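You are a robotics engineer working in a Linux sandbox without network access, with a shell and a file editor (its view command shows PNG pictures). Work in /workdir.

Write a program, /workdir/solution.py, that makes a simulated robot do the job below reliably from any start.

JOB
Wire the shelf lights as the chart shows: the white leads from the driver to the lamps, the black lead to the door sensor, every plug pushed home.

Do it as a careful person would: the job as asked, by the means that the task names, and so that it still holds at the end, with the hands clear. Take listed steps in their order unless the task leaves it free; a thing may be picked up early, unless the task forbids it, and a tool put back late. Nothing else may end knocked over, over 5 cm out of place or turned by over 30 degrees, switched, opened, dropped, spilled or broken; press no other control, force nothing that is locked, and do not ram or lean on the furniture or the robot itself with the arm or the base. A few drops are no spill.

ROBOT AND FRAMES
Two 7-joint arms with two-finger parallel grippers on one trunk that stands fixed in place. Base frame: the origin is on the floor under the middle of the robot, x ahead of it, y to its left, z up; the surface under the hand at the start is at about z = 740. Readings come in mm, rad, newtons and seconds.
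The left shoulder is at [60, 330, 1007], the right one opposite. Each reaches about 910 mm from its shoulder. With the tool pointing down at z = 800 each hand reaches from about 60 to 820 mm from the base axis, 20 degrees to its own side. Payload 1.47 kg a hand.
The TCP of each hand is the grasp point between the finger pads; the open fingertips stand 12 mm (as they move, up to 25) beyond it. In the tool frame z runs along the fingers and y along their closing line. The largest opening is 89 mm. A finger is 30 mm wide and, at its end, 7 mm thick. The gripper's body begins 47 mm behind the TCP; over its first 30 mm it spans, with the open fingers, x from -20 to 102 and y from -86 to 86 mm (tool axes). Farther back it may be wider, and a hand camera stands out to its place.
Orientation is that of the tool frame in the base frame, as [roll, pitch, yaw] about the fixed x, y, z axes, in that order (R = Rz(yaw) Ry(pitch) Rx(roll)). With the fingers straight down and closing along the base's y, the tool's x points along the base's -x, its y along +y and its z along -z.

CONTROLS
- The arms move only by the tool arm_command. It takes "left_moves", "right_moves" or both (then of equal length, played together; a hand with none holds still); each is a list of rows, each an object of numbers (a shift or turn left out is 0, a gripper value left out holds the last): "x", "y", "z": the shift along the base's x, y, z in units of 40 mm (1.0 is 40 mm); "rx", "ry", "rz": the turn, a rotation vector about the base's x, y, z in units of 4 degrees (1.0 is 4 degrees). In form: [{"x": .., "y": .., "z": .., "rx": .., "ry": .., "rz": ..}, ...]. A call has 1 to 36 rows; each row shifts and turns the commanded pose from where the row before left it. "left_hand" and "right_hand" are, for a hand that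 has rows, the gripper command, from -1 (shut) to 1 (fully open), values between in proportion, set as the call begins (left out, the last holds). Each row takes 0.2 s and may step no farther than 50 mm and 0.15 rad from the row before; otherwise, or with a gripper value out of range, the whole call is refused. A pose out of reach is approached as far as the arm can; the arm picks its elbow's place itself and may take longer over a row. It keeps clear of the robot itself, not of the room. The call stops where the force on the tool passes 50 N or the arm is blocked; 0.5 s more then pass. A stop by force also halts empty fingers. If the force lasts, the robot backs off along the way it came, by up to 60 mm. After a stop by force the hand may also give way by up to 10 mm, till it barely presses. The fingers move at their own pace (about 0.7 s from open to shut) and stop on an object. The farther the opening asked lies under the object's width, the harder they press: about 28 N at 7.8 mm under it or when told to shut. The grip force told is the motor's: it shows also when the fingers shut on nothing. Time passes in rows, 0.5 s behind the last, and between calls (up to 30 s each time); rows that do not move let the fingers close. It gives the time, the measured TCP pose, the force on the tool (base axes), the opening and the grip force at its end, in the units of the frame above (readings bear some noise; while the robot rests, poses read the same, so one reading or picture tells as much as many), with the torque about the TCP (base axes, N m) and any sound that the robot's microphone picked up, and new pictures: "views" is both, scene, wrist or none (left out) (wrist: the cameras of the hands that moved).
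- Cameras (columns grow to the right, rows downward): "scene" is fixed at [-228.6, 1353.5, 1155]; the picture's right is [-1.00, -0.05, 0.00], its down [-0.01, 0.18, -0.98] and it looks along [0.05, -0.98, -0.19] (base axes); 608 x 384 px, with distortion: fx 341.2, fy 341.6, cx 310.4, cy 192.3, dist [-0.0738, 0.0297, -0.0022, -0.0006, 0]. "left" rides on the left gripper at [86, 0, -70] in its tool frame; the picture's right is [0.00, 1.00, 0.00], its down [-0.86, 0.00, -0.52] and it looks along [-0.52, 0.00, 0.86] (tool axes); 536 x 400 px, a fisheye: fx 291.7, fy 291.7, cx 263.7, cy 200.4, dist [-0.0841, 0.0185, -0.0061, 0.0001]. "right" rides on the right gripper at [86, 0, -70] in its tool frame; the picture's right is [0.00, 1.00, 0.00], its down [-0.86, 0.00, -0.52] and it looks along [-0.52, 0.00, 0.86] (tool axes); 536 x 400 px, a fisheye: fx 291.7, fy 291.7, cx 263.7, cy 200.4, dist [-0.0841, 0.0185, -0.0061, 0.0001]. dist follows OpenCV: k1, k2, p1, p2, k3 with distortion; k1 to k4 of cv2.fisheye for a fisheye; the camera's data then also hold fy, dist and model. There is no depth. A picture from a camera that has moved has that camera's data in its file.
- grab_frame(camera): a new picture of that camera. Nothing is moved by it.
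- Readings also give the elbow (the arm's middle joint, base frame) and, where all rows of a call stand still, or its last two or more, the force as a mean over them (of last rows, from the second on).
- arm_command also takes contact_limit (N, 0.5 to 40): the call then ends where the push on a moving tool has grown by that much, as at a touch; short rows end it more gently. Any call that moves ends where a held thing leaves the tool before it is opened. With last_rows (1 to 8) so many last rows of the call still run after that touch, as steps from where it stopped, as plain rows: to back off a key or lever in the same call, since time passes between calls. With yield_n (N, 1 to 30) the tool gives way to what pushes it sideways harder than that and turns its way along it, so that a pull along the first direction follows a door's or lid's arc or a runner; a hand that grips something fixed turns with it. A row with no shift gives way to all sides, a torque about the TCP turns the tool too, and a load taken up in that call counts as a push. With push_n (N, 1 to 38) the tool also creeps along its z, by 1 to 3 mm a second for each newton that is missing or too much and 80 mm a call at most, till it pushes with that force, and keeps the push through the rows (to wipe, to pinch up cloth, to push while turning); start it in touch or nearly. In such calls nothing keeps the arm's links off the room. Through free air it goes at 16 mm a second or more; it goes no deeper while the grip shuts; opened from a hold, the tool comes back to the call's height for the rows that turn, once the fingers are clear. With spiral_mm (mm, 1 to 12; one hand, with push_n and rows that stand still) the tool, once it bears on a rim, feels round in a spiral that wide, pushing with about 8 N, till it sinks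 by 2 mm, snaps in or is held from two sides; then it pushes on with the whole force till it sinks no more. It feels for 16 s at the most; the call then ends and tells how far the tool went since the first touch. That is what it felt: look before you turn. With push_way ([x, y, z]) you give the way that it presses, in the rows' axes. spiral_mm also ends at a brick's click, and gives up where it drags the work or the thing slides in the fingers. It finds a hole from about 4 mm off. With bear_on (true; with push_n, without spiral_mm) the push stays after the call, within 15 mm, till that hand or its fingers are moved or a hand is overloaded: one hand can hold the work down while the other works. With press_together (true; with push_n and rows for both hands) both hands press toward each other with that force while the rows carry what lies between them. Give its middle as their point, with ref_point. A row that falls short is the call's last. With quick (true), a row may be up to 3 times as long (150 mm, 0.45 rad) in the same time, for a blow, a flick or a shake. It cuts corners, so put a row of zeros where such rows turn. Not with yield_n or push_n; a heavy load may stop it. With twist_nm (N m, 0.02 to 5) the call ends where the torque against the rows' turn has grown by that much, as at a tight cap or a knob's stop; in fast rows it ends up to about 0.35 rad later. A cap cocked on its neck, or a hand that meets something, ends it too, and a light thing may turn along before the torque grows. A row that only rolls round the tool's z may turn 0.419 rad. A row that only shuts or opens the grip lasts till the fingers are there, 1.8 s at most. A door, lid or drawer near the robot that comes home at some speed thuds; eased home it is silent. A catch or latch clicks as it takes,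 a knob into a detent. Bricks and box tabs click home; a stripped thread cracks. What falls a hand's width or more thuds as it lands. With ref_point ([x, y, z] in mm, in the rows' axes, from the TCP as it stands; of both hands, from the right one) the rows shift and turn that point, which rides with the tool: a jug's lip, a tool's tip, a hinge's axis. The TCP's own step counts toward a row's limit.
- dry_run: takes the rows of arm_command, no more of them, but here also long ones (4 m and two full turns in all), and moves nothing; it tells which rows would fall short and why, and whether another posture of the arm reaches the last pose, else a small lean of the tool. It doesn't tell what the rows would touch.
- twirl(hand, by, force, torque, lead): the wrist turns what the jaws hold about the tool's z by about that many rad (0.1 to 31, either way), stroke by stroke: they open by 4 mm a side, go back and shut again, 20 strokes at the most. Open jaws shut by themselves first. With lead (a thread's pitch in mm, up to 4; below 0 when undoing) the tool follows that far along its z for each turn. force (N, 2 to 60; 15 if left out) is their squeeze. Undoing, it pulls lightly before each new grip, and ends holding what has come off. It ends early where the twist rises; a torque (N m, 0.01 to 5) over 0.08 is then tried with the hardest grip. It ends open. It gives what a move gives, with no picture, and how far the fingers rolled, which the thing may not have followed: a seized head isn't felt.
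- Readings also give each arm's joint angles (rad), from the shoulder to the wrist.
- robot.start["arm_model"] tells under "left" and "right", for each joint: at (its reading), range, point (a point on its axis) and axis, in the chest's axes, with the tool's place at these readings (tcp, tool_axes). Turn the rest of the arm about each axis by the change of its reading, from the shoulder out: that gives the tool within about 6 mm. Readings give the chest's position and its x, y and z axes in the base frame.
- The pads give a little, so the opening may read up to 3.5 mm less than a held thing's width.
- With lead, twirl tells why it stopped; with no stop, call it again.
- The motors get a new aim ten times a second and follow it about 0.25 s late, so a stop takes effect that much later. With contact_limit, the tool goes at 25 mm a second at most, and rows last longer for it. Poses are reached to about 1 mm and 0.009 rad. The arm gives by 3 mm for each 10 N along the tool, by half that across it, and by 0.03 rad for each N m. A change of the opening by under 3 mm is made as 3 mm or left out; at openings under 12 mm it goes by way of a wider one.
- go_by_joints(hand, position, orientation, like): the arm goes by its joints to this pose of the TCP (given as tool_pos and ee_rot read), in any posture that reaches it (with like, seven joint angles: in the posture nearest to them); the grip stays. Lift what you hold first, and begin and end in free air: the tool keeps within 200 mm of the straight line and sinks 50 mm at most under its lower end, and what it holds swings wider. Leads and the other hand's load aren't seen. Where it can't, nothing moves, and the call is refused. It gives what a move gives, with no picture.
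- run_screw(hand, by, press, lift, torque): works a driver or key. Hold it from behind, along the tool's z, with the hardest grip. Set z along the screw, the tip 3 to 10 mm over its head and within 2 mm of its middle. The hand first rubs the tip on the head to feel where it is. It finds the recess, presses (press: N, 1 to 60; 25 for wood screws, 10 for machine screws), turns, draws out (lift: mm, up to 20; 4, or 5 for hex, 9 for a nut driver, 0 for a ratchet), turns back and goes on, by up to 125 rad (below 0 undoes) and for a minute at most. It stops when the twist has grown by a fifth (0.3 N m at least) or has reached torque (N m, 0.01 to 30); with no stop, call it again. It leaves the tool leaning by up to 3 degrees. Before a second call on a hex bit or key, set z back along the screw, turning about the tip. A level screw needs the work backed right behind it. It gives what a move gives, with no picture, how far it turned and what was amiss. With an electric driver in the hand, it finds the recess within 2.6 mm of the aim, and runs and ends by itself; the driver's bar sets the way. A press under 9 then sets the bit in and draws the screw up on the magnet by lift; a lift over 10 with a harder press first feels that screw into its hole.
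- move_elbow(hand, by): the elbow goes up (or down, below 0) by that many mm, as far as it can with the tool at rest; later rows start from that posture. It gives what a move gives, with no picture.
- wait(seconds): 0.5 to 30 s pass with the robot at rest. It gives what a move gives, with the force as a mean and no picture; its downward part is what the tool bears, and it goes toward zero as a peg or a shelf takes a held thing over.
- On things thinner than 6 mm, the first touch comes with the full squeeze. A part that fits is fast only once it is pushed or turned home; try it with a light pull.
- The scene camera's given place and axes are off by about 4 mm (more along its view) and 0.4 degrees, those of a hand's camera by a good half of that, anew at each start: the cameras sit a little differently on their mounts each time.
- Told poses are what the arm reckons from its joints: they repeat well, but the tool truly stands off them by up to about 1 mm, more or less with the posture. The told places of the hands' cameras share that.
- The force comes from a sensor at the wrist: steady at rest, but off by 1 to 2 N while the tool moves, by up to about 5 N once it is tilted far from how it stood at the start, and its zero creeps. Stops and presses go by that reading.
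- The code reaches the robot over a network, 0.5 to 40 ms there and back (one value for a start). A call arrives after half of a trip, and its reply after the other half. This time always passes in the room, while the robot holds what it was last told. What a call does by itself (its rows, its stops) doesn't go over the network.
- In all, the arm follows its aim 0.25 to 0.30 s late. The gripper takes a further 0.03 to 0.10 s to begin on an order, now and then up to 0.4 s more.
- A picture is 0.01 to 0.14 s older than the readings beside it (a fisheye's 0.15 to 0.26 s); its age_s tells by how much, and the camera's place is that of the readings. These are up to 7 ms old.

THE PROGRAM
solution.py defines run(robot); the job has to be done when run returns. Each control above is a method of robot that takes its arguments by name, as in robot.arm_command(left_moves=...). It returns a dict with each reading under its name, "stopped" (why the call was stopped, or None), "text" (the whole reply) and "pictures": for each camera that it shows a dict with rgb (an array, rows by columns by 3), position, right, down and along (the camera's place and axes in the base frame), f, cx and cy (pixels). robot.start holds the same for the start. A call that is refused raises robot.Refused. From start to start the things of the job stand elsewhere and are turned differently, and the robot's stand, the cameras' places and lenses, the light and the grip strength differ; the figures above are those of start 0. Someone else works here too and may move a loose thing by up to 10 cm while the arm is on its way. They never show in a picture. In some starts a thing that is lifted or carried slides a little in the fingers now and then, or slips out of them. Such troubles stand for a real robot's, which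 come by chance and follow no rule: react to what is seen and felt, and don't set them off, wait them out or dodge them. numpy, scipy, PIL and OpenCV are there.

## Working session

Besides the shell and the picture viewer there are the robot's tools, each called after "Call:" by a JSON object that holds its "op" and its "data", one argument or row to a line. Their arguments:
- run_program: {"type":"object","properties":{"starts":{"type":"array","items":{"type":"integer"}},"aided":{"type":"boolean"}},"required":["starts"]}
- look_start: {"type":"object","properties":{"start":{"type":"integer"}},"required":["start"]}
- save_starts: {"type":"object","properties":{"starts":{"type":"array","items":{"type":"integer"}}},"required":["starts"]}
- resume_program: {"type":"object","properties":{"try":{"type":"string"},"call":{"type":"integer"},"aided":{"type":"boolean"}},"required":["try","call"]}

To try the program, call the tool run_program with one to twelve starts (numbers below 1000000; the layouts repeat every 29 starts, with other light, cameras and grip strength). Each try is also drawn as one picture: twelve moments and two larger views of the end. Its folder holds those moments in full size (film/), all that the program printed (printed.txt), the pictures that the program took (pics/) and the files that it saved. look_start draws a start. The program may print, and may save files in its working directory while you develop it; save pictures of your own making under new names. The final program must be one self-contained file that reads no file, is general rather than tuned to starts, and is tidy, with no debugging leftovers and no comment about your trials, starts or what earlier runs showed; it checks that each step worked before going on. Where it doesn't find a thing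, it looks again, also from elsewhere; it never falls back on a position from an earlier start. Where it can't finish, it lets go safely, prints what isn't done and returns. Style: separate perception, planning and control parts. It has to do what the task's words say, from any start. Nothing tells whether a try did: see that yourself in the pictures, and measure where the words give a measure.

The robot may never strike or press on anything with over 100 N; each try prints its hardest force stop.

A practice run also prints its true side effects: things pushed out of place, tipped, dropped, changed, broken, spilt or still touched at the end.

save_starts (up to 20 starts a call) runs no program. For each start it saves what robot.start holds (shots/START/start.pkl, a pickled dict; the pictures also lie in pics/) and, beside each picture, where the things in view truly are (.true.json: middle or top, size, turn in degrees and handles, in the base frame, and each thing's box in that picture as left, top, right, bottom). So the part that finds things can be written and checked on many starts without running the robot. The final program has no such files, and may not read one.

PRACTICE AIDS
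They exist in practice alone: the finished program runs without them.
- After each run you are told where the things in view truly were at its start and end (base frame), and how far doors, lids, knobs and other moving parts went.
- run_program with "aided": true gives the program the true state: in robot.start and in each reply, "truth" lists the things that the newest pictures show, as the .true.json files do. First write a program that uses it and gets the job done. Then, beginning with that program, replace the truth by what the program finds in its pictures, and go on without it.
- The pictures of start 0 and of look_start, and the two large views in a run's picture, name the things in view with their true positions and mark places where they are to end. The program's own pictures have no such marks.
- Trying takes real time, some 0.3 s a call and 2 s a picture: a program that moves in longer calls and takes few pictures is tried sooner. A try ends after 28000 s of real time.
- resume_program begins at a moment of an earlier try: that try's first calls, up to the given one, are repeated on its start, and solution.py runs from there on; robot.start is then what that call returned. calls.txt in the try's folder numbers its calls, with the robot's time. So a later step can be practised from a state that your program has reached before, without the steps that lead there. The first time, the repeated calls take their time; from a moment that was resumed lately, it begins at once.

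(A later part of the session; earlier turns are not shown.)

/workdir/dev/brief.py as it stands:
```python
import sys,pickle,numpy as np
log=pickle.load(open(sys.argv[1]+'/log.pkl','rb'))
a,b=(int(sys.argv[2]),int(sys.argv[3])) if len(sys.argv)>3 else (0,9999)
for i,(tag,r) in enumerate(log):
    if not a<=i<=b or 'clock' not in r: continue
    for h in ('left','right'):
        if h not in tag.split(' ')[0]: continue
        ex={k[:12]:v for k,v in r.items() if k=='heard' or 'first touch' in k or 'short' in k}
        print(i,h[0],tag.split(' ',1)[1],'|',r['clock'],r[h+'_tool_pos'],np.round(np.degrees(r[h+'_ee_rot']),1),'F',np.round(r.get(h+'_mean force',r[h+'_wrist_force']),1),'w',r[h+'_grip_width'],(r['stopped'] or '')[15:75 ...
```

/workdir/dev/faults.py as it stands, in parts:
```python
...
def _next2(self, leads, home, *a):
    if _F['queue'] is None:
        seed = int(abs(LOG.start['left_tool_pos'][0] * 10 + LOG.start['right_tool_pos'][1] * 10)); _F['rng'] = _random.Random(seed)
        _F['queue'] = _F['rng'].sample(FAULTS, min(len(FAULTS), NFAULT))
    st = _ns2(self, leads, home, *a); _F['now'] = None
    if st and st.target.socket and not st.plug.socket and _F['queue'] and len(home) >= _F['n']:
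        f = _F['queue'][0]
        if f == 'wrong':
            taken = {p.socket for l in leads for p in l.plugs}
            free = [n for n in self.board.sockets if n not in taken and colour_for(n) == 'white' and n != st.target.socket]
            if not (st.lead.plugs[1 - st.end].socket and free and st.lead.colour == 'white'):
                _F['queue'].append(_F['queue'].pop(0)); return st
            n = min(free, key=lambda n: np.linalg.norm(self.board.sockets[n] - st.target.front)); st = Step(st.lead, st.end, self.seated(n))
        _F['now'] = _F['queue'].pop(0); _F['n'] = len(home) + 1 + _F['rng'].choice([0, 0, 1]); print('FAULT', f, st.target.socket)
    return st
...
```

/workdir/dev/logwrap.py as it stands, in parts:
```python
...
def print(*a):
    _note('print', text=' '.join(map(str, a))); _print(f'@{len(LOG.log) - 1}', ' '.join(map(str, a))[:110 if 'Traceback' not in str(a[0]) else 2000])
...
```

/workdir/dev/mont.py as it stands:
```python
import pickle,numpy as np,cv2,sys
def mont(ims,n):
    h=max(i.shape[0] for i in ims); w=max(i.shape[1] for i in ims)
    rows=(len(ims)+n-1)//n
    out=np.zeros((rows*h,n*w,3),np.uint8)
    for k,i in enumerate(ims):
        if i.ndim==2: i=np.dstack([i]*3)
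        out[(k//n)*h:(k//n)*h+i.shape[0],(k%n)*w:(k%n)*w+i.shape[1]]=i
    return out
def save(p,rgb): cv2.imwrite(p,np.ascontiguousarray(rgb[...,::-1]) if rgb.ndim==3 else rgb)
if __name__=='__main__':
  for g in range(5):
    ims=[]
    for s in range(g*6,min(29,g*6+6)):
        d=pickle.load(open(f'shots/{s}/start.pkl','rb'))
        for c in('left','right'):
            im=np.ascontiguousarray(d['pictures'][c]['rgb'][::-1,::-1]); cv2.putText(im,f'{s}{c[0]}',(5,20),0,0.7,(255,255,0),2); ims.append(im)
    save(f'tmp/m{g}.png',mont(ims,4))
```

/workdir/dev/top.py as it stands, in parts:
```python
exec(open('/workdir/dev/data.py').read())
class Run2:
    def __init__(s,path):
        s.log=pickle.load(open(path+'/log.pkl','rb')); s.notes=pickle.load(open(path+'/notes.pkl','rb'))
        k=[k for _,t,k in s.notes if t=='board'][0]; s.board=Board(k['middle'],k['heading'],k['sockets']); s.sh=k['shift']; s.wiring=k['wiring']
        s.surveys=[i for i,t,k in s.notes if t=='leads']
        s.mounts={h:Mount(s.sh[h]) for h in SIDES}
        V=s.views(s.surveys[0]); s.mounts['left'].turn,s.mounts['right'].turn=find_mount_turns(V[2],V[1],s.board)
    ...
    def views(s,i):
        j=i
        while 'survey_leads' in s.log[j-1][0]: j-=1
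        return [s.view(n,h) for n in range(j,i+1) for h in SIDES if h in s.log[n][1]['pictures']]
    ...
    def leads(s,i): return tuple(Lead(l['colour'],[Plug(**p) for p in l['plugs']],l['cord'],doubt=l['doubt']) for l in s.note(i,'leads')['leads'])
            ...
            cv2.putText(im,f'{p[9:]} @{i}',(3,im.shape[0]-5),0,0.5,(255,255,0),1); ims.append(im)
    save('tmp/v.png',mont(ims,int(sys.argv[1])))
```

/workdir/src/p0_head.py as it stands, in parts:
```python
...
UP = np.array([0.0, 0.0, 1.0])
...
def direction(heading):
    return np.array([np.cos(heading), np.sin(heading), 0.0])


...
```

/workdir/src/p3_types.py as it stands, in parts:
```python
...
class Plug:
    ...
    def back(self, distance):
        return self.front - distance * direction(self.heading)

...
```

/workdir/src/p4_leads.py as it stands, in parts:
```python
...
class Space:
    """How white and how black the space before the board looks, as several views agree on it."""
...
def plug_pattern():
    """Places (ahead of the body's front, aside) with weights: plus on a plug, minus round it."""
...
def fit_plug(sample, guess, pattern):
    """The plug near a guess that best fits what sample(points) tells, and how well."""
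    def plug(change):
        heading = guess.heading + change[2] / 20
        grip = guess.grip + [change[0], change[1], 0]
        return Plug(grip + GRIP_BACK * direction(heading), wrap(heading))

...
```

Call:
{"op": "run_program", "data": {
  "starts": [1,7,10,19,21,22],
  "aided": true
}}

```text
start 1: the program ran to its end; ended at 528 s after 217 calls; force stops 0; side effects: none; picture: runs/017_start1/film.png
truly, at the start (base frame, mm): white lead middle [315.0, -99.0, 743.0]; white lead plug middle [426.0, -22.0, 746.0], turned -82.0 degrees; white lead plug middle [443.0, -141.0, 746.0], turned -82.0 degrees; white lead middle [270.0, 178.0, 742.0]; white lead plug middle [381.0, 255.0, 746.0], turned -82.0 degrees; white lead plug middle [397.0, 137.0, 746.0], turned -81.0 degrees; white lead middle [345.0, 143.0, 743.0]; white lead plug middle [477.0, 172.0, 746.0], turned -104.0 degrees; white lead plug middle [447.0, 55.0, 746.0], turned -104.0 degrees; black lead middle [359.0, -296.0, 743.0]; black lead plug middle [470.0, -217.0, 746.0], turned -80.0 degrees; black lead plug middle [490.0, -335.0, 746.0], turned -80.0 degrees
truly, at the end (base frame, mm): white lead middle [433.0, -55.0, 761.0]; white lead plug middle [536.0, 75.0, 783.0], turned -90.0 degrees; white lead plug middle [536.0, -190.0, 783.0], turned -90.0 degrees; white lead middle [425.0, 82.0, 760.0]; white lead plug middle [536.0, 190.0, 783.0], turned -90.0 degrees; white lead plug middle [536.0, -25.0, 783.0], turned -90.0 degrees; white lead middle [437.0, 168.0, 759.0]; white lead plug middle [536.0, 310.0, 783.0], turned -90.0 degrees; white lead plug middle [534.0, 25.0, 783.0], turned -91.0 degrees; black lead middle [428.0, -191.0, 760.0];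 black lead plug middle [538.0, -75.0, 783.0], turned -90.0 degrees; black lead plug middle [538.0, -310.0, 783.0], turned -90.0 degrees
@18 FAULT slide 2
@32 FAULT mouth 1
@44 Looking again: the plug has slipped
@53 Looking again: the plug isn't where it was seen
@83 FAULT slideback 1
@97 FAULT pitchdown C
@155 FAULT drop B
@166 Looking again: the plug has slipped
@217 All leads are wired as the chart shows, and every plug is home.

start 7: the program ran to its end; ended at 2032 s after 693 calls; force stops 0; side effects: none; picture: runs/017_start7/film.png
truly, at the start (base frame, mm): white lead middle [344.0, -11.0, 743.0]; white lead plug middle [478.0, 1.0, 746.0], turned -111.0 degrees; white lead plug middle [435.0, -111.0, 746.0], turned -111.0 degrees; white lead middle [278.0, 278.0, 742.0]; white lead plug middle [409.0, 306.0, 746.0], turned -104.0 degrees; white lead plug middle [380.0, 191.0, 746.0], turned -104.0 degrees; white lead middle [281.0, 74.0, 743.0]; white lead plug middle [415.0, 94.0, 746.0], turned -108.0 degrees; white lead plug middle [376.0, -19.0, 746.0], turned -108.0 degrees; black lead middle [337.0, -178.0, 743.0]; black lead plug middle [471.0, -206.0, 746.0], turned -128.0 degrees; black lead plug middle [398.0, -301.0, 746.0], turned -128.0 degrees
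truly, at the end (base frame, mm): white lead middle [418.0, -11.0, 751.0]; white lead plug middle [491.0, 160.0, 750.0], turned -62.0 degrees; white lead plug middle [536.0, -139.0, 783.0], turned -91.0 degrees; white lead middle [366.0, 330.0, 751.0]; white lead plug middle [536.0, 360.0, 783.0], turned -90.0 degrees; white lead plug middle [383.0, 186.0, 747.0], turned -135.0 degrees; white lead middle [374.0, 185.0, 753.0]; white lead plug middle [536.0, 240.0, 783.0], turned -90.0 degrees; white lead plug middle [391.0, 18.0, 747.0], turned -147.0 degrees; black lead middle [337.0, -178.0, 743.0]; black lead plug middle [471.0, -206.0, 746.0], turned -128.0 degrees; black lead plug middle [398.0, -301.0, 746.0], turned -128.0 degrees; wiring chart middle [764.0, -22.0, 873.0], turned -91.0 degrees
@8 FAULT mouth A
@20 Looking again: the plug has slipped
@29 Looking again: the plug isn't where it was seen
@74 FAULT pitchdown 1
@287 FAULT drop 1
@298 Looking again: the plug has slipped
@307 Looking again: the plug isn't where it was seen
@316 Looking again: the plug isn't where it was seen
@693 Stopped: too many steps did not work out. Not done or not checked: 1, 2, 3, SW, SENSOR.

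start 10: the program ran to its end; ended at 588 s after 248 calls; force stops 0; side effects: none; picture: runs/017_start10/film.png
truly, at the start (base frame, mm): white lead middle [404.0, -72.0, 743.0]; white lead plug middle [539.0, -75.0, 746.0], turned -118.0 degrees; white lead plug middle [483.0, -181.0, 746.0], turned -118.0 degrees; white lead middle [406.0, 283.0, 743.0]; white lead plug middle [491.0, 388.0, 746.0], turned -65.0 degrees; white lead plug middle [541.0, 279.0, 746.0], turned -65.0 degrees; white lead middle [361.0, -8.0, 743.0]; white lead plug middle [489.0, 35.0, 746.0], turned -98.0 degrees; white lead plug middle [472.0, -84.0, 746.0], turned -99.0 degrees; black lead middle [312.0, -216.0, 741.0]; black lead plug middle [415.0, -126.0, 747.0], turned -77.0 degrees; black lead plug middle [445.0, -244.0, 746.0], turned -76.0 degrees
truly, at the end (base frame, mm): white lead middle [483.0, -55.0, 760.0]; white lead plug middle [586.0, 75.0, 783.0], turned -90.0 degrees; white lead plug middle [586.0, -190.0, 783.0], turned -90.0 degrees; white lead middle [486.0, 169.0, 763.0]; white lead plug middle [585.0, 310.0, 782.0], turned -88.0 degrees; white lead plug middle [586.0, 25.0, 783.0], turned -90.0 degrees; white lead middle [475.0, 81.0, 758.0]; white lead plug middle [584.0, 190.0, 783.0], turned -90.0 degrees; white lead plug middle [586.0, -25.0, 783.0], turned -90.0 degrees; black lead middle [478.0, -191.0, 760.0]; black lead plug middle [588.0, -75.0, 783.0], turned -90.0 degrees; black lead plug middle [588.0, -310.0, 783.0], turned -90.0 degrees; wiring chart middle [841.0, -54.0, 873.0], turned -86.0 degrees
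@8 FAULT slide B
@31 FAULT drop 1
@42 Looking again: the plug has slipped
@62 FAULT mouth 3
@74 Looking again: the plug has slipped
@127 FAULT drop 2
@138 Looking again: the plug has slipped
@178 FAULT pitchup 2
@248 All leads are wired as the chart shows, and every plug is home.

start 19: the program ran to its end; ended at 2177 s after 731 calls; force stops 0; side effects: none; picture: runs/017_start19/film.png
truly, at the start (base frame, mm): white lead middle [317.0, 9.0, 743.0]; white lead plug middle [451.0, 18.0, 746.0], turned -113.0 degrees; white lead plug middle [405.0, -93.0, 746.0], turned -113.0 degrees; white lead middle [361.0, 252.0, 743.0]; white lead plug middle [436.0, 364.0, 746.0], turned -60.0 degrees; white lead plug middle [495.0, 259.0, 746.0], turned -60.0 degrees; white lead middle [341.0, 161.0, 744.0]; white lead plug middle [463.0, 216.0, 747.0], turned -91.0 degrees; white lead plug middle [462.0, 96.0, 746.0], turned -94.0 degrees; black lead middle [338.0, -217.0, 743.0]; black lead plug middle [472.0, -195.0, 746.0], turned -107.0 degrees; black lead plug middle [438.0, -310.0, 746.0], turned -107.0 degrees
truly, at the end (base frame, mm): white lead middle [376.0, 68.0, 752.0]; white lead plug middle [536.0, 125.0, 783.0], turned -90.0 degrees; white lead plug middle [406.0, -93.0, 747.0], turned -140.0 degrees; white lead middle [388.0, 328.0, 752.0]; white lead plug middle [473.0, 276.0, 747.0], turned -82.0 degrees; white lead middle [382.0, 87.0, 747.0]; white lead plug middle [481.0, 222.0, 747.0], turned -49.0 degrees; white lead plug middle [489.0, 57.0, 750.0], turned -60.0 degrees; black lead middle [338.0, -217.0, 743.0]; black lead plug middle [472.0, -195.0, 746.0], turned -107.0 degrees; black lead plug middle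 [438.0, -310.0, 746.0], turned -107.0 degrees; wiring chart middle [797.0, 131.0, 873.0], turned -94.0 degrees
@18 FAULT drop 3
@29 Looking again: the plug has slipped
@50 FAULT pitchdown 3
@153 FAULT slideback 3
@731 Stopped: too many steps did not work out. Not done or not checked: 2, 3, SW, B, C, SENSOR.

start 21: the program ran to its end; ended at 631 s after 266 calls; force stops 0; side effects: none; picture: runs/017_start21/film.png
truly, at the start (base frame, mm): white lead middle [345.0, -60.0, 743.0]; white lead plug middle [478.0, -40.0, 746.0], turned -108.0 degrees; white lead plug middle [441.0, -154.0, 746.0], turned -108.0 degrees; white lead middle [302.0, 285.0, 743.0]; white lead plug middle [437.0, 312.0, 746.0], turned -106.0 degrees; white lead plug middle [392.0, 178.0, 746.0], turned -113.0 degrees; white lead middle [348.0, 181.0, 743.0]; white lead plug middle [480.0, 177.0, 746.0], turned -115.0 degrees; white lead plug middle [441.0, 106.0, 746.0], turned -96.0 degrees; black lead middle [330.0, -314.0, 743.0]; black lead plug middle [462.0, -277.0, 746.0], turned -100.0 degrees; black lead plug middle [441.0, -395.0, 746.0], turned -100.0 degrees
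truly, at the end (base frame, mm): white lead middle [433.0, -57.0, 759.0]; white lead plug middle [536.0, 75.0, 783.0], turned -90.0 degrees; white lead plug middle [536.0, -190.0, 783.0], turned -90.0 degrees; white lead middle [436.0, 170.0, 764.0]; white lead plug middle [536.0, 310.0, 783.0], turned -90.0 degrees; white lead plug middle [536.0, 25.0, 783.0], turned -90.0 degrees; white lead middle [425.0, 84.0, 759.0]; white lead plug middle [536.0, 190.0, 783.0], turned -90.0 degrees; white lead plug middle [536.0, -25.0, 783.0], turned -90.0 degrees; black lead middle [428.0, -191.0, 760.0]; black lead plug middle [538.0, -75.0, 783.0], turned -90.0 degrees; black lead plug middle [538.0, -310.0, 783.0], turned -90.0 degrees
@8 FAULT drop C
@19 Looking again: the plug has slipped
@40 FAULT wrong 2
@81 FAULT drop 1
@92 Looking again: the plug has slipped
@137 FAULT pitchup 2
@180 Looking again: the plug isn't where it was seen
@219 FAULT drop SW
@230 Looking again: the plug has slipped
@266 All leads are wired as the chart shows, and every plug is home.

start 22: the program ran to its end; ended at 948 s after 370 calls; force stops 0; side effects: none; picture: runs/017_start22/film.png
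truly, at the start (base frame, mm): white lead middle [347.0, -162.0, 743.0]; white lead plug middle [431.0, -57.0, 746.0], turned -65.0 degrees; white lead plug middle [482.0, -166.0, 746.0], turned -65.0 degrees; white lead middle [309.0, 199.0, 743.0]; white lead plug middle [423.0, 290.0, 746.0], turned -76.0 degrees; white lead plug middle [426.0, 171.0, 747.0], turned -66.0 degrees; white lead middle [330.0, 75.0, 744.0]; white lead plug middle [462.0, 106.0, 746.0], turned -98.0 degrees; white lead plug middle [433.0, -9.0, 746.0], turned -105.0 degrees; black lead middle [332.0, -340.0, 743.0]; black lead plug middle [439.0, -255.0, 746.0], turned -78.0 degrees; black lead plug middle [465.0, -372.0, 746.0], turned -78.0 degrees; wiring chart middle [788.0, 22.0, 873.0], turned -83.0 degrees
truly, at the end (base frame, mm): white lead middle [433.0, -108.0, 760.0]; white lead plug middle [536.0, 25.0, 783.0], turned -90.0 degrees; white lead plug middle [536.0, -240.0, 783.0], turned -90.0 degrees; white lead middle [441.0, 122.0, 762.0]; white lead plug middle [536.0, 260.0, 783.0], turned -90.0 degrees; white lead plug middle [536.0, -25.0, 784.0], turned -93.0 degrees; white lead middle [425.0, 43.0, 761.0]; white lead plug middle [536.0, 140.0, 783.0], turned -90.0 degrees; white lead plug middle [534.0, -74.0, 783.0], turned -93.0 degrees; black lead middle [428.0, -242.0, 760.0]; black lead plug middle [538.0, -125.0, 783.0], turned -90.0 degrees; black lead plug middle [538.0, -360.0, 783.0], turned -90.0 degrees; wiring chart middle [788.0, 22.0, 873.0], turned -83.0 degrees
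@28 FAULT pitchdown C
@75 FAULT mouth A
@87 Looking again: the plug has slipped
@108 FAULT wrong 2
@247 FAULT pitchup 2
@271 Looking again: the plug has slipped
@309 FAULT drop B
@320 Looking again: the plug has slipped
@370 All leads are wired as the chart shows, and every plug is home.
```

```bash
cd /workdir && cp dev/good_016.py solution.py; python3 dev/steps.py runs/017_start1 | head -8;  python3 dev/steps.py runs/017_start10 | head -3; python3 dev/steps.py runs/017_start22; python3 dev/steps.py runs/017_start7 | head -18;  python3 dev/steps.py runs/017_start19 | head -14
```

```text
== runs/017_start1
@8 d0.6 r [87,-217]9° >[90,-249] c0.1 n2/1.0 z766 w12.9 
@18 d0.6 l [108,58]-14° >2 c0.3 !FAULT slide 2 n2/1.0 z768 w12.9 | t24.4 p24.3(1s,0°) S15.8(4s,1°) *snap 
@32 d0.6 l [130,-22]8° >1 c0.5 !FAULT mouth 1 n2/1.0 !Looking again: the plug has slipped z766 w12.9 | t31.5 
@50 d0.6 l [31,74]4° >1 c0.1 n7/0.3 !Looking again: the plug isn't where it was seen 
@59 d0.6 r [155,134]17° >3 c1.1 n2/1.0 z766 w12.9 | t30.0 p28.2(1s,0°) p20.8(2s,1°) *snap 
@74 d0.6 l [74,70]4° ~3>[52,93] c0.3 z766 w3.5 
@83 d0.6 l [69,97]7° >1 c0.2 !FAULT slideback 1 n2/1.0 z769 w12.9 | t35.5 p35.4(1s,0°) S25.0(4s,3°) *snap 
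== runs/017_start10
@8 d0.6 l [115,36]-8° >B c0.6 !FAULT slide B n3/1.0 z769 w12.8 | t24.4 p24.2(1s,1°) S16.3(3s,1°) p16.2(2s,1°) p16.2(2s,1°) | t24.4 p21.5(1s,1°) p16.3(2s,1°) S16.3(12s,0°) *snap 
@31 d0.6 l [65,-73]-28° >1 c0.5 !FAULT drop 1 n4/1.0 !Looking again: the plug has slipped z765 w12.8 
== runs/017_start22
@8 d0.6 r [117,-205]11° >[141,-200] c0.1 n2/1.0 z766 w12.7 
@18 d0.6 r [119,45]-15° >[142,76] c0.2 n4/1.0 z766 w12.7 
@28 d0.6 r [71,-116]24° >C c0.3 !FAULT pitchdown C n3/1.0 z769 w12.7 | t28.5 p26.7(1s,1°) p24.5(2s,2°) S23.9(17s,-0°) p22.5(2s,0°) p17.1(2s,1°) | t20.3 p18.2(1s,0°) p15.5(2s,1°) S16.2(17s,-1°) p14.0(2s,0°) p14.0(2s,0°) 
@60 d0.6 r [70,-118]17° >C c0.3 n3/1.0 z766 w12.7 | t30.3 p26.7(1s,1°) p20.1(2s,1°) *snap 
@75 d0.9 l [130,340]14° >A c0.4 !FAULT mouth A n2/1.0 !Looking again: the plug has slipped z766 w12.7 | t26.1 
@93 d0.9 l [33,309]3° >A c0.1 n5/0.5 z765 w12.7 | t31.0 p28.4(1s,0°) p20.9(2s,1°) *snap 
@108 d0.9 l [120,-7]28° >1 c0.5 !FAULT wrong 2 n5/1.0 z766 w12.7 | t29.8 p27.2(1s,0°) p20.6(2s,1°) *snap 
@123 d0.6 r 20° >[47,66] c0.2 z802 w12.7 *pop127 
@134 d0.6 r [157,80]-6° >3 c0.6 n4/1.0 z766 w12.7 | t28.4 p25.9(1s,0°) p19.4(2s,1°) *snap 
@149 d0.7 l [218,184]-28° ~12>[102,217] c0.2 z766 w2.5 
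@158 d0.7 l [211,202]-31° ~9>[117,229] c0.2 z765 w3.2 
@167 d0.7 l [215,214]-34° ~8>[161,215] c0.2 z766 w3.2 
@176 d0.7 l [237,162]71° ~11>[131,156] c0.2 z766 w2.9 
@185 d0.8 l [239,119]69° ~11>[168,112] c0.3 z766 w2.9 
@194 d0.8 l [260,120]-73° ~7>[198,184] c0.3 z766 w3.2 
@203 d0.7 l [268,181]-73° ~7>[193,198] c0.2 z766 w3.2 
@212 d0.7 l [264,150]80° ~10>[173,129] c0.2 z766 w3.2 
@221 d0.8 l [270,115]73° ~9>[175,119] c0.2 z766 w2.9 
@232 d0.9 l [60,60]34° >1 c0.2 n3/1.0 z766 w12.7 | t28.6 p26.4(1s,0°) p18.8(2s,1°) *snap 
@247 d1.0 r [213,123]35° >2 c6.7 !FAULT pitchup 2 n5/0.8 !Looking again: the plug has slipped z774 w12.7 | t28.7 p28.3(1s,1°) S13.8(7s,0°) p13.7(2s,1°) p13.7(2s,1°) | t19.0 *thud276 
@277 d0.6 l [181,102]40° ~18>[88,99] c0.3 z766 w3.2 
@286 d0.6 l [71,167]50° >2 c0.5 n4/1.0 z766 w12.7 | t27.7 p26.5(1s,0°) S19.3(3s,2°) *snap 
@300 d0.6 l [166,117]20° ~9>[81,172] c0.3 z766 w2.9 
@309 d0.6 l [116,174]7° >B c0.3 !FAULT drop B n3/1.0 !Looking again: the plug has slipped z766 w12.7 
@326 d0.6 l [68,180]0° >B c0.2 n3/1.0 z765 w12.7 | t28.8 p26.2(1s,0°) p19.0(2s,1°) *snap 
@341 d0.6 r [158,-204]12° >SW c0.6 n2/1.0 z766 w12.7 | t31.1 p28.8(1s,1°) p19.3(2s,1°) *snap 
@356 d0.6 r [89,-314]-36° >SENSOR c0.3 n2/1.0 z766 w12.7 | t33.0 p33.2(1s,0°) S18.4(5s,2°) *snap 
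@370 d0.4 !All leads are wired as the chart shows, and every plug is home. 
== runs/017_start7
@8 d0.6 l [145,259]-15° >A c0.5 !FAULT mouth A n1/1.0 !Looking again: the plug has slipped z766 w12.8 | t28.9 
@26 d0.6 l [31,305]-10° >A c0.1 n13/0.5 !Looking again: the plug isn't where it was seen 
@35 d0.6 l [74,313]-12° ~3>[46,329] c0.2 z766 w3.2 
@44 d0.6 l [63,336]-11° >A c0.2 n2/1.0 z766 w12.8 | t29.9 p27.2(1s,0°) p18.5(2s,1°) *snap 
@59 d0.6 l [140,47]-18° >B c0.7 n1/1.0 z766 w12.8 | t29.7 p27.1(1s,0°) p18.9(2s,1°) *snap 
@74 d0.5 l [76,-46]-21° >1 c0.5 !FAULT pitchdown 1 n2/1.0 z770 w12.8 | t31.1 p28.8(1s,0°) p23.6(2s,2°) S17.1(18s,-6°) p16.7(2s,-5°) p16.5(2s,-5°) | t19.5 
@100 d0.6 l [70,-32]-62° >1 c0.4 n1/0.9 z766 w12.8 | t28.6 p28.4(1s,0°) S25.6(17s,1°) p25.3(2s,2°) p22.1(2s,2°) | t25.4 p25.0(1s,0°) S24.9(17s,0°) 
@128 d0.6 l [71,-41]-51° >1 c0.4 n1/1.0 z765 w12.8 | t29.9 p29.2(1s,0°) S26.6(17s,1°) p26.2(2s,2°) p22.9(2s,3°) | t26.2 p25.9(1s,0°) S25.7(17s,0°) 
@156 d0.6 l [72,-52]-54° >1 c0.5 n1/1.0 z766 w12.8 | t29.0 p28.9(1s,0°) S25.8(17s,2°) p25.4(2s,3°) p23.1(2s,3°) | t26.3 p26.2(1s,0°) S26.0(17s,1°) 
@184 d0.6 l [70,-61]-53° >1 c0.5 n2/1.0 z766 w12.8 | t29.3 p29.0(1s,0°) S26.2(17s,2°) p25.9(2s,3°) p23.9(2s,3°) | t27.3 p27.0(1s,0°) S26.9(17s,1°) 
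@212 d0.6 l [71,-71]-53° >1 c0.5 n1/1.0 z767 w12.8 | t29.8 p29.4(1s,1°) S26.4(17s,2°) p26.0(2s,3°) p25.1(2s,3°) | t29.0 p28.6(1s,1°) S25.3(17s,1°) p24.3(2s,2°) p23.0(2s,3°) 
@242 d0.6 l [67,-40]-44° >1 c0.4 n2/1.0 z766 w12.8 | t29.9 p29.6(1s,1°) S26.7(17s,2°) p26.4(2s,3°) p25.4(2s,3°) | t29.1 p28.8(1s,0°) S26.1(17s,1°) p25.8(2s,2°) p24.1(2s,2°) 
@272 d0.6 r [126,-144]-43° >C c0.4 n2/1.0 z765 w12.8 | t30.1 p27.9(1s,0°) p19.7(2s,1°) *snap 
@287 d0.6 l [62,-42]-36° >1 c0.4 !FAULT drop 1 n2/1.0 !Looking again: the plug has slipped z766 w12.8 
@304 d0.6 l [33,47]0° >1 c0.2 n29/0.5 !Looking again: the plug isn't where it was seen 
@313 d0.7 l [33,47]-2° >1 c3.2 n29/0.5 !Looking again: the plug isn't where it was seen 
@322 d0.7 l [76,43]15° ~3>[36,79] c0.2 z766 w3.2 
== runs/017_start19
@8 d0.6 l [103,-30]-23° >[46,112] c0.5 n1/1.0 z766 w12.9 
@18 d0.6 l [92,46]-4° >3 c0.4 !FAULT drop 3 n1/1.0 !Looking again: the plug has slipped z766 w12.9 
@35 d0.6 l [65,109]9° >1 c0.2 n2/1.0 z767 w12.9 | t28.3 p25.8(1s,0°) p18.3(2s,1°) *snap 
@50 d0.6 l [57,-1]-10° >3 c0.2 !FAULT pitchdown 3 n2/1.1 z772 w12.9 | t28.7 p27.6(1s,0°) S22.8(17s,1°) p16.7(2s,2°) p14.6(2s,2°) | t18.4 
@75 d0.6 l [59,-1]-15° >3 c0.2 n1/1.0 z767 w12.9 | t28.5 p28.3(1s,0°) S25.6(17s,1°) | t28.4 p28.1(1s,1°) S28.1(17s,1°) 
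@101 d0.6 l [68,13]42° >3 c0.2 n2/1.0 z766 w12.9 | t30.7 p30.6(1s,0°) S27.4(17s,1°) p27.1(2s,2°) p25.4(2s,2°) | t28.8 p28.3(1s,0°) S28.4(17s,0°) 
@129 d0.6 l [116,312]29° >A c0.3 n3/1.0 z766 w12.9 | t29.9 p27.5(1s,0°) p19.7(2s,1°) *snap 
@144 d0.6 l [120,185]11° ~6>[66,240] c0.2 z766 w3.7 
@153 d0.7 l [68,24]45° >3 c0.3 !FAULT slideback 3 n2/1.0 z768 w12.9 | t35.9 p35.7(1s,0°) S33.0(17s,1°) | t33.2 p32.9(1s,0°) S32.6(17s,0°) 
@179 d0.6 l [59,-0]33° >3 c0.2 n2/1.0 z766 w12.9 | t29.5 p29.3(1s,0°) S26.6(17s,1°) | t29.4 p29.1(1s,0°) S29.1(17s,0°) 
@205 d0.6 l [66,9]38° >3 c0.2 n2/1.0 z766 w12.9 | t30.0 p29.7(1s,0°) S26.6(17s,3°) p26.4(2s,3°) p25.0(2s,3°) | t28.4 p28.2(1s,0°) S27.8(17s,0°) 
@233 d0.6 l [67,19]42° >3 c0.3 n2/1.0 z766 w12.9 | t29.7 p29.5(1s,0°) S29.4(17s,1°) | t29.8 p29.4(1s,1°) S29.4(17s,1°) 
@259 d0.6 l [65,-8]31° >3 c0.2 n2/1.0 z766 w12.9 | t29.2 p28.9(1s,1°) S26.0(17s,2°) p25.9(2s,2°) p24.7(2s,3°) | t27.7 p27.2(1s,0°) S27.4(17s,0°) 
```

```bash
cd /workdir && cat > dev/hold.py <<'E'
import sys,pickle; sys.path.insert(0,'/workdir/dev')
from mont import *
ims=[]
for a in sys.argv[2:]:
    p,i0,i1=a.split(':'); log=pickle.load(open('runs/'+p+'/log.pkl','rb'))
    for i in range(int(i0),int(i1)):
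        t,r=log[i]
        if 'survey' in t or not r['pictures']: continue
        h=t.split()[0]
        if '+' in h: h=min(('left','right'),key=lambda s:r[s+'_tool_pos'][2])
        im=np.ascontiguousarray(cv2.resize(r['pictures'][h]['rgb'][130:350,170:360],None,fx=1.15,fy=1.15)); cv2.putText(im,f'{p[9:]}@{i}',(3,14),0,.5,(255,255,0),1); ims.append(im)
save('tmp/v.png',mont(ims,int(sys.argv[1])))
E
python3 dev/hold.py 6 017_start7:75:156 017_start19:51:129; python3 - <<'E'
import pickle
for p,idx in (('017_start7',(74,100,128,156)),('017_start19',(50,75,101,129))):
    log=pickle.load(open('/workdir/runs/'+p+'/log.pkl','rb'))
    for i in idx:
        print(p,i,[ {k:v for k,v in t.items() if k not in('box','name','size')} for t in log[i+1][1]['truth'] if 'plug' in t['name'] and -20<t['centre'][1]<80])
E
```

```text
017_start7 74 [{'centre': [478.0, 1.0, 747.0], 'yaw': -111.0, 'tilt': 90, 'foot_top_z': [740.0, 753.0]}, {'centre': [380.0, -17.0, 747.0], 'yaw': -144.0, 'tilt': 90, 'foot_top_z': [739.0, 754.0]}]
017_start7 100 [{'centre': [481.0, 12.0, 750.0], 'yaw': -140.0, 'tilt': 106, 'foot_top_z': [734.0, 765.0]}, {'centre': [383.0, -3.0, 747.0], 'yaw': -153.0, 'tilt': 90, 'foot_top_z': [739.0, 754.0]}]
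017_start7 128 [{'centre': [481.0, 3.0, 750.0], 'yaw': -135.0, 'tilt': 106, 'foot_top_z': [735.0, 765.0]}, {'centre': [379.0, 2.0, 747.0], 'yaw': -145.0, 'tilt': 90, 'foot_top_z': [739.0, 754.0]}]
017_start7 156 [{'centre': [480.0, -8.0, 750.0], 'yaw': -139.0, 'tilt': 106, 'foot_top_z': [735.0, 765.0]}, {'centre': [374.0, 11.0, 747.0], 'yaw': -146.0, 'tilt': 90, 'foot_top_z': [739.0, 754.0]}]
017_start19 50 [{'centre': [497.0, 48.0, 747.0], 'yaw': -99.0, 'tilt': 90, 'foot_top_z': [740.0, 753.0]}]
017_start19 75 [{'centre': [495.0, 47.0, 750.0], 'yaw': -92.0, 'tilt': 106, 'foot_top_z': [734.0, 765.0]}]
017_start19 101 [{'centre': [485.0, 68.0, 750.0], 'yaw': -53.0, 'tilt': 106, 'foot_top_z': [735.0, 764.0]}]
017_start19 129 [{'centre': [485.0, 79.0, 750.0], 'yaw': -50.0, 'tilt': 106, 'foot_top_z': [735.0, 764.0]}]
```

View /workdir/tmp/v.png

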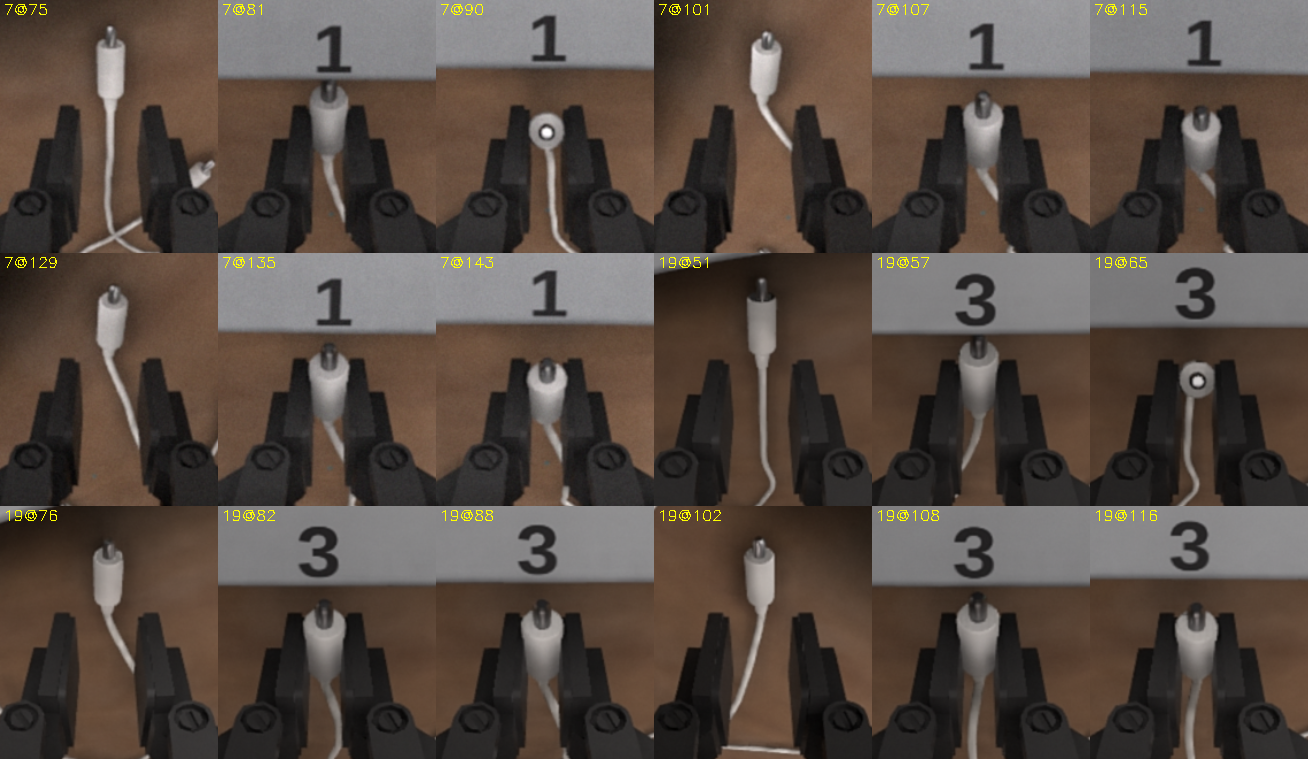

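```bash
cd /workdir && python3 dev/top.py 3 2.3 017_start22:134,149,158,176,194,212,232,247,277,286,300,309; python3 dev/brief.py runs/017_start22 150 156;  python3 dev/brief.py runs/017_start22 266 277 | cut -c1-220
```

```text
150 l move<hover<take_cord | 389.7 [330.4, 132.2, 814.9] [-1.798e+02 -1.000e-01 -2.770e+01] F [-0.2 -0.5 -0.5] w 21.7    PIC
150 r move<hover<take_cord | 389.7 [300.2, -494.5, 1019.7] [-179.9   -0.2   -0.2] F [ 0.1  0.2 -0.5] w 88.7    PIC
151 l feel<close_on<close_on | 393.1 [331.1, 132.4, 766.2] [179.9   0.4 -27.6] F [-0.7 -0.3  0.1] w 21.7    
152 l set_opening<close_on<close_on | 394.6 [331.1, 132.4, 766.2] [179.9   0.3 -27.6] F [-0.6 -0.4  0.1] w 2.5    
153 l move<shift<drag | 395.6 [331.1, 132.4, 770.5] [179.9   0.4 -27.6] F [-0.3 -0.3 -0.1] w 2.5    
154 l drag<carry_out<advance | 398.1 [315.7, 174.8, 770.5] [179.9   0.4 -27.6] F [-0.6 -0.3  0.1] w 2.1    
155 l set_opening<let_go<advance | 399.6 [316.1, 174.5, 770.7] [179.8   0.  -27.6] F [-0.7 -0.5 -0. ] w 22.0    
156 l move<let_go<advance | 401.2 [315.7, 174.7, 869.9] [179.8   0.  -27.6] F [-0.9 -0.4 -0.2] w 22.0    
266 r move<carry<carry | 708.0 [488.3, -26.4, 828.4] [-1.797e+02 -4.000e-01 -1.000e-01] F [-0.3  0.2 -0.8] w 12.3    
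267 r move<carry<carry | 710.0 [438.7, 107.9, 827.7] [-1.80e+02  1.00e-01 -1.31e+01] F [ 0.  -0.1 -0.6] w 6.8    
268 r move<draw_back<give_up | 711.1 [438.4, 108.3, 827.7] [1.8e+02 1.0e-01 1.0e-01] F [-0.4  0.1 -0.3] w 6.8    
269 r feel<give_up<advance | 713.3 [439.4, 106.9, 797.8] [1.8e+02 1.0e-01 1.0e-01] F [-0.3 -0.1 -0.2] w 6.8 8 (right hand): the force on the tool changed by as much as    
270 r set_opening<let_go<give_up | 714.8 [439.1, 108.1, 798.0] [1.8e+02 1.0e-01 1.0e-01] F [-0.3  0.2 -0.4] w 22.0    
271 r move<let_go<give_up | 716.1 [438.4, 108.1, 870.2] [1.8e+02 1.0e-01 1.0e-01] F [-0.5 -0.1 -0.3] w 22.0    
272 l set_opening<get_clear<work | 717.5 [299.5, 495.5, 1020.0] [1.798e+02 1.000e-01 0.000e+00] F [-0.2 -0.8 -0.3] w 88.7    
273 l move<shift<get_clear | 718.4 [299.5, 495.5, 1020.0] [1.798e+02 1.000e-01 0.000e+00] F [-0.2 -0.8 -0.4] w 88.7    
274 r set_opening<get_clear<work | 719.8 [438.4, 108.1, 869.9] [1.8e+02 1.0e-01 1.0e-01] F [-0.5 -0.1 -0.4] w 22.0    
275 r move<shift<get_clear | 720.9 [438.9, 107.3, 899.7] [1.8e+02 1.0e-01 1.0e-01] F [-0.4  0.1 -0.8] w 22.0    
276 l move<look_from<survey_leads | 723.3 [388.1, 228.1, 993.2] [179.9 -11.7   0. ] F [ 0.2 -1.2 -0.5] w 88.7  {'heard': 'thud'}  PIC
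276 r move<look_from<survey_leads | 723.3 [389.6, -141.2, 993.7] [179.9 -12.1   0.4] F [-0.8 -0.4 -0.8] w 88.7  {'heard': 'thud'}  PIC
277 l move<look_from<survey_leads | 725.2 [389.4, 37.8, 994.0] [180.  -12.1   0.5] F [-0.2 -1.  -0.5] w 88.7    PIC
277 r move<look_from<survey_leads | 725.2 [390.7, -332.0, 993.5] [179.9 -12.1   0.4] F [-0.6 -0.3 -0.7] w 88.7    PIC
```

View /workdir/tmp/v.png

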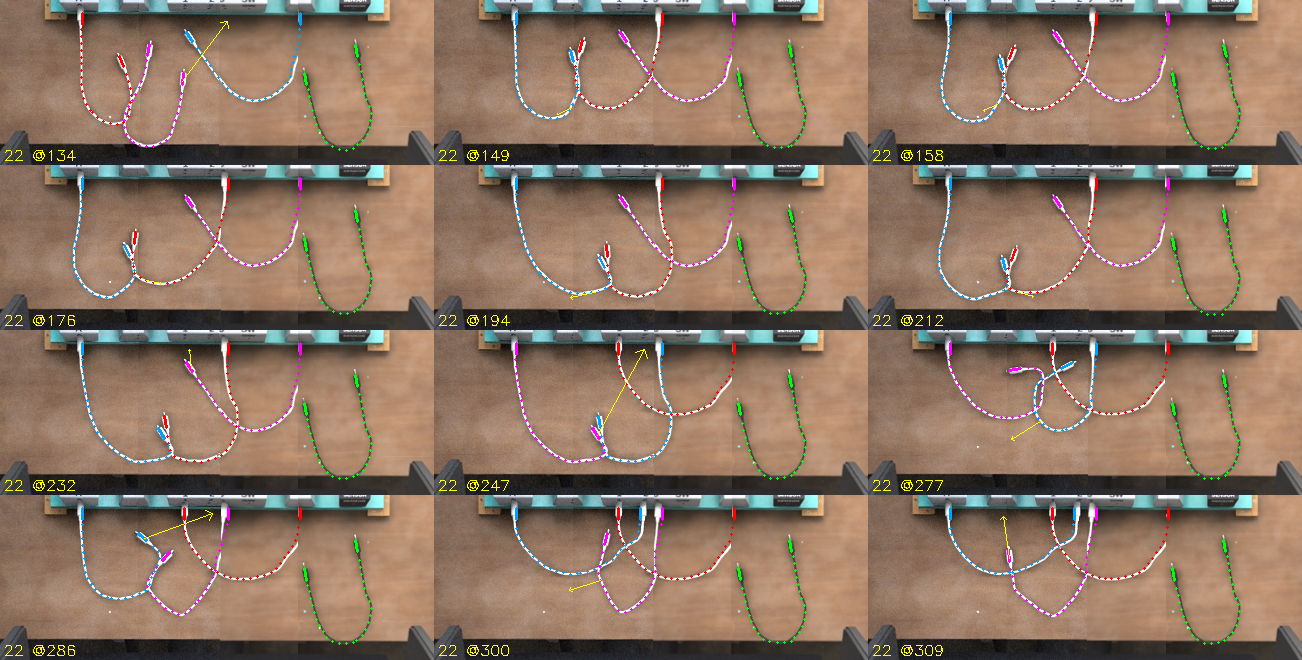

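```bash
cd /workdir && python3 - <<'E'
import pickle,numpy as np
log=pickle.load(open('runs/017_start22/log.pkl','rb'))
last=None
for i,(t,r) in enumerate(log):
    for q in r.get('truth',[]):
        if 'plug' in q['name'] and abs(q['centre'][1]+75)<4 and q['centre'][2]>778 and q['centre'][0]>525:
            k=(q['centre'],q['yaw'],q['tilt'])
            if k!=last: print(i,t,k); last=k
for i,(t,r) in enumerate(log):
    if i>148 and ('drag' in t or 'carry' in t or 'feel<plug' in t or 'move<plug' in t):
        h=t.split()[0]
        if h in('left','right') and np.linalg.norm(r[h+'_wrist_force'])>2: print(i,t,r[h+'_wrist_force'],r['stopped'])
E
python3 dev/hold.py 6 017_start22:248:266 017_start22:287:299
```

```text
142 right feel<plug_in<plug_in ([528.0, -75.0, 783.0], -89.0, 90)
143 right push<press<press ([530.0, -75.0, 783.0], -89.0, 90)
144 right push<press<press ([536.0, -75.0, 783.0], -90.0, 90)
283 left set_opening<let_go<advance ([535.0, -72.0, 783.0], -97.0, 91)
284 left move<let_go<advance ([535.0, -72.0, 783.0], -98.0, 89)
285 left+right move<look_from<survey_leads ([534.0, -73.0, 783.0], -94.0, 90)
304 left move<shift<drag ([534.0, -74.0, 783.0], -94.0, 90)
306 left set_opening<let_go<advance ([534.0, -74.0, 783.0], -93.0, 90)
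282 left drag<carry_out<advance [2.4, -2.8, 0.4] stopped in row 17 (left hand): the force on the tool changed by as much as was asked; the commanded pose now lies on the row's line, as far along as the tool got
349 right feel<plug_in<plug_in [-0.7, 2.2, -0.6] stopped in row 6 (right hand): the force on the tool changed by as much as was asked; the commanded pose now lies on the row's line, as far along as the tool got
```

View /workdir/tmp/v.png

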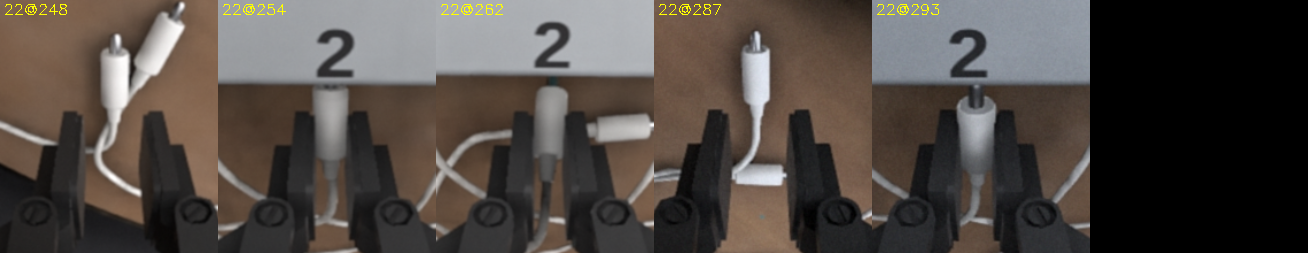

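```bash
cd /workdir && cat > dev/t34.py <<'E'
__name__='x'; exec(open('/workdir/dev/top.py').read())
def tilt_fit(sp,c,plug,pattern):
    def mis(x):
        h=plug.heading+x[2]/20; ax=direction(h)*np.cos(x[4]/20)+UP*np.sin(x[4]/20)
        mid=plug.back(13)+[x[0],x[1],x[3]]
        pts=mid+(pattern[0][:,None]+13)*ax+pattern[1][:,None]*direction(h+np.pi/2)
        return -sp.sample(c,pts)@pattern[2]
    f=minimize(mis,np.zeros(5),method='Nelder-Mead',options={'initial_simplex':np.vstack([np.zeros(5),2*np.eye(5)]),'xatol':0.05})
    return np.degrees(f.x[4]/20),plug.front[2]+f.x[3]-740,-f.fun
def two(sp,c,plug,pattern):
    o=[]
    for a in (0,np.radians(16)):
        def sample(p):
            al=(p-plug.back(26))@direction(plug.heading)
            return sp.sample(c,p+UP*(al*np.tan(a))[:,None].clip(-4,None)+UP*dz)
        best=0
        for dz in (-2,0,2): best=max(best,fit_plug(sample,plug,pattern)[1])
        o.append(best)
    return o[1]-o[0]
for a in sys.argv[1:]:
    path,_,rng=a.partition(':'); R=Run2('runs/'+path); b=R.board; pat=plug_pattern()
    for i in R.surveys[slice(*map(int,rng.split(':')))] if rng else R.surveys:
        sp=Space(R.views(i)[:4],b); T=[t for j in (i-1,i) for t in R.log[j][1].get('truth',[]) if 'plug' in t['name']]
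        o=''
        for l in R.leads(i):
            for p in l.plugs:
                if p.socket: continue
                t=min(T,key=lambda t:np.linalg.norm(t['centre']-p.back(14)),default={'tilt':90})
                pt,z,s=tilt_fit(sp,l.colour,p,pat)
                o+=f" {l.colour[0]}{'T' if t['tilt']>98 else ''}:{pt:.0f}°/{z:.0f}/{100*two(sp,l.colour,p,pat):.0f}"
        print(path,i,o,flush=True)
E
export OMP_NUM_THREADS=1; (python3 dev/t34.py 017_start7:4:16 > tmp/a.txt &  python3 dev/t34.py 017_start19:3:13 > tmp/b.txt; wait); cat tmp/a.txt tmp/b.txt
```

```text
017_start7 59  w:0°/6/-11 w:0°/6/-14 w:0°/6/-14 w:0°/6/-13 w:0°/6/-12 b:0°/6/-4 b:0°/6/-4
017_start7 74  w:0°/6/-10 w:0°/6/-8 w:0°/6/-11 w:0°/6/-11 b:0°/6/-3 b:0°/6/-5
017_start7 100  w:0°/6/-10 w:0°/6/-6 w:0°/6/-8 wT:17°/11/8 b:0°/6/-3 b:0°/6/-5
017_start7 128  w:0°/6/-11 w:0°/6/-8 w:0°/6/-7 wT:17°/11/10 b:0°/6/-4 b:0°/6/-4
017_start7 156  w:0°/6/-10 w:0°/6/-9 w:0°/6/-8 wT:16°/11/11 b:0°/6/-3 b:0°/6/-4
017_start7 184  w:0°/6/-10 w:0°/6/-7 w:0°/6/-8 wT:16°/11/10 b:0°/6/-4 b:0°/6/-4
017_start7 212  w:0°/6/-12 w:0°/6/-8 w:0°/6/-9 wT:15°/12/10 b:0°/6/-3 b:0°/6/-4
017_start7 242  w:0°/6/-11 w:0°/6/-10 w:0°/6/-8 wT:16°/11/11 b:0°/6/-4 b:0°/6/-4
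017_start7 272  w:-0°/6/-11 w:0°/6/-7 w:0°/6/-7 wT:15°/11/12 b:0°/6/-3 b:0°/6/-5
017_start7 287  w:0°/6/-11 w:0°/6/-5 wT:14°/10/11 b:0°/6/-2 b:0°/6/-4
017_start7 304  w:0°/6/-10 w:0°/6/-6 wT:17°/11/14 b:0°/6/-4 b:0°/6/-4
017_start7 313  w:-0°/6/-11 w:0°/6/-5 wT:18°/11/13 b:0°/6/-4 b:0°/6/-4
017_start19 50  w:-0°/6/-6 w:-0°/6/-12 w:0°/6/-16 w:0°/6/-8 w:-0°/6/-6 b:1°/6/-4 b:0°/6/-2
017_start19 75  w:0°/6/-5 w:0°/6/-12 wT:19°/10/14 w:2°/7/-9 w:0°/6/-7 b:0°/6/-3 b:-0°/6/-2
017_start19 101  w:-0°/6/-5 w:0°/6/-9 w:-0°/6/-6 w:0°/6/-10 wT:14°/12/13 b:0°/6/-4 b:0°/6/-3
017_start19 129  w:-0°/6/-5 w:0°/6/-9 w:0°/6/-6 w:0°/6/-9 wT:15°/12/14 b:0°/6/-4 b:0°/6/-2
017_start19 144  w:0°/6/-5 w:0°/6/-9 w:0°/6/-8 wT:16°/11/14 b:0°/6/-3 b:0°/6/-2
017_start19 153  w:-0°/6/-4 w:0°/6/-9 w:0°/6/-9 wT:14°/12/14 b:0°/6/-4 b:-0°/6/-3
017_start19 179  w:-0°/6/-5 w:0°/6/-9 w:0°/6/-8 wT:16°/11/14 b:1°/7/-4 b:0°/6/-3
017_start19 205  w:0°/6/-3 w:0°/6/-8 w:0°/6/-7 wT:16°/11/14 b:0°/6/-4 b:0°/6/-3
017_start19 233  w:0°/6/-4 w:0°/6/-8 w:0°/6/-8 wT:16°/11/13 b:-0°/6/-3 b:0°/6/-3
017_start19 259  w:0°/6/-5 w:-0°/6/-8 w:0°/6/-8 wT:16°/11/15 b:0°/6/-4 b:0°/6/-2
```

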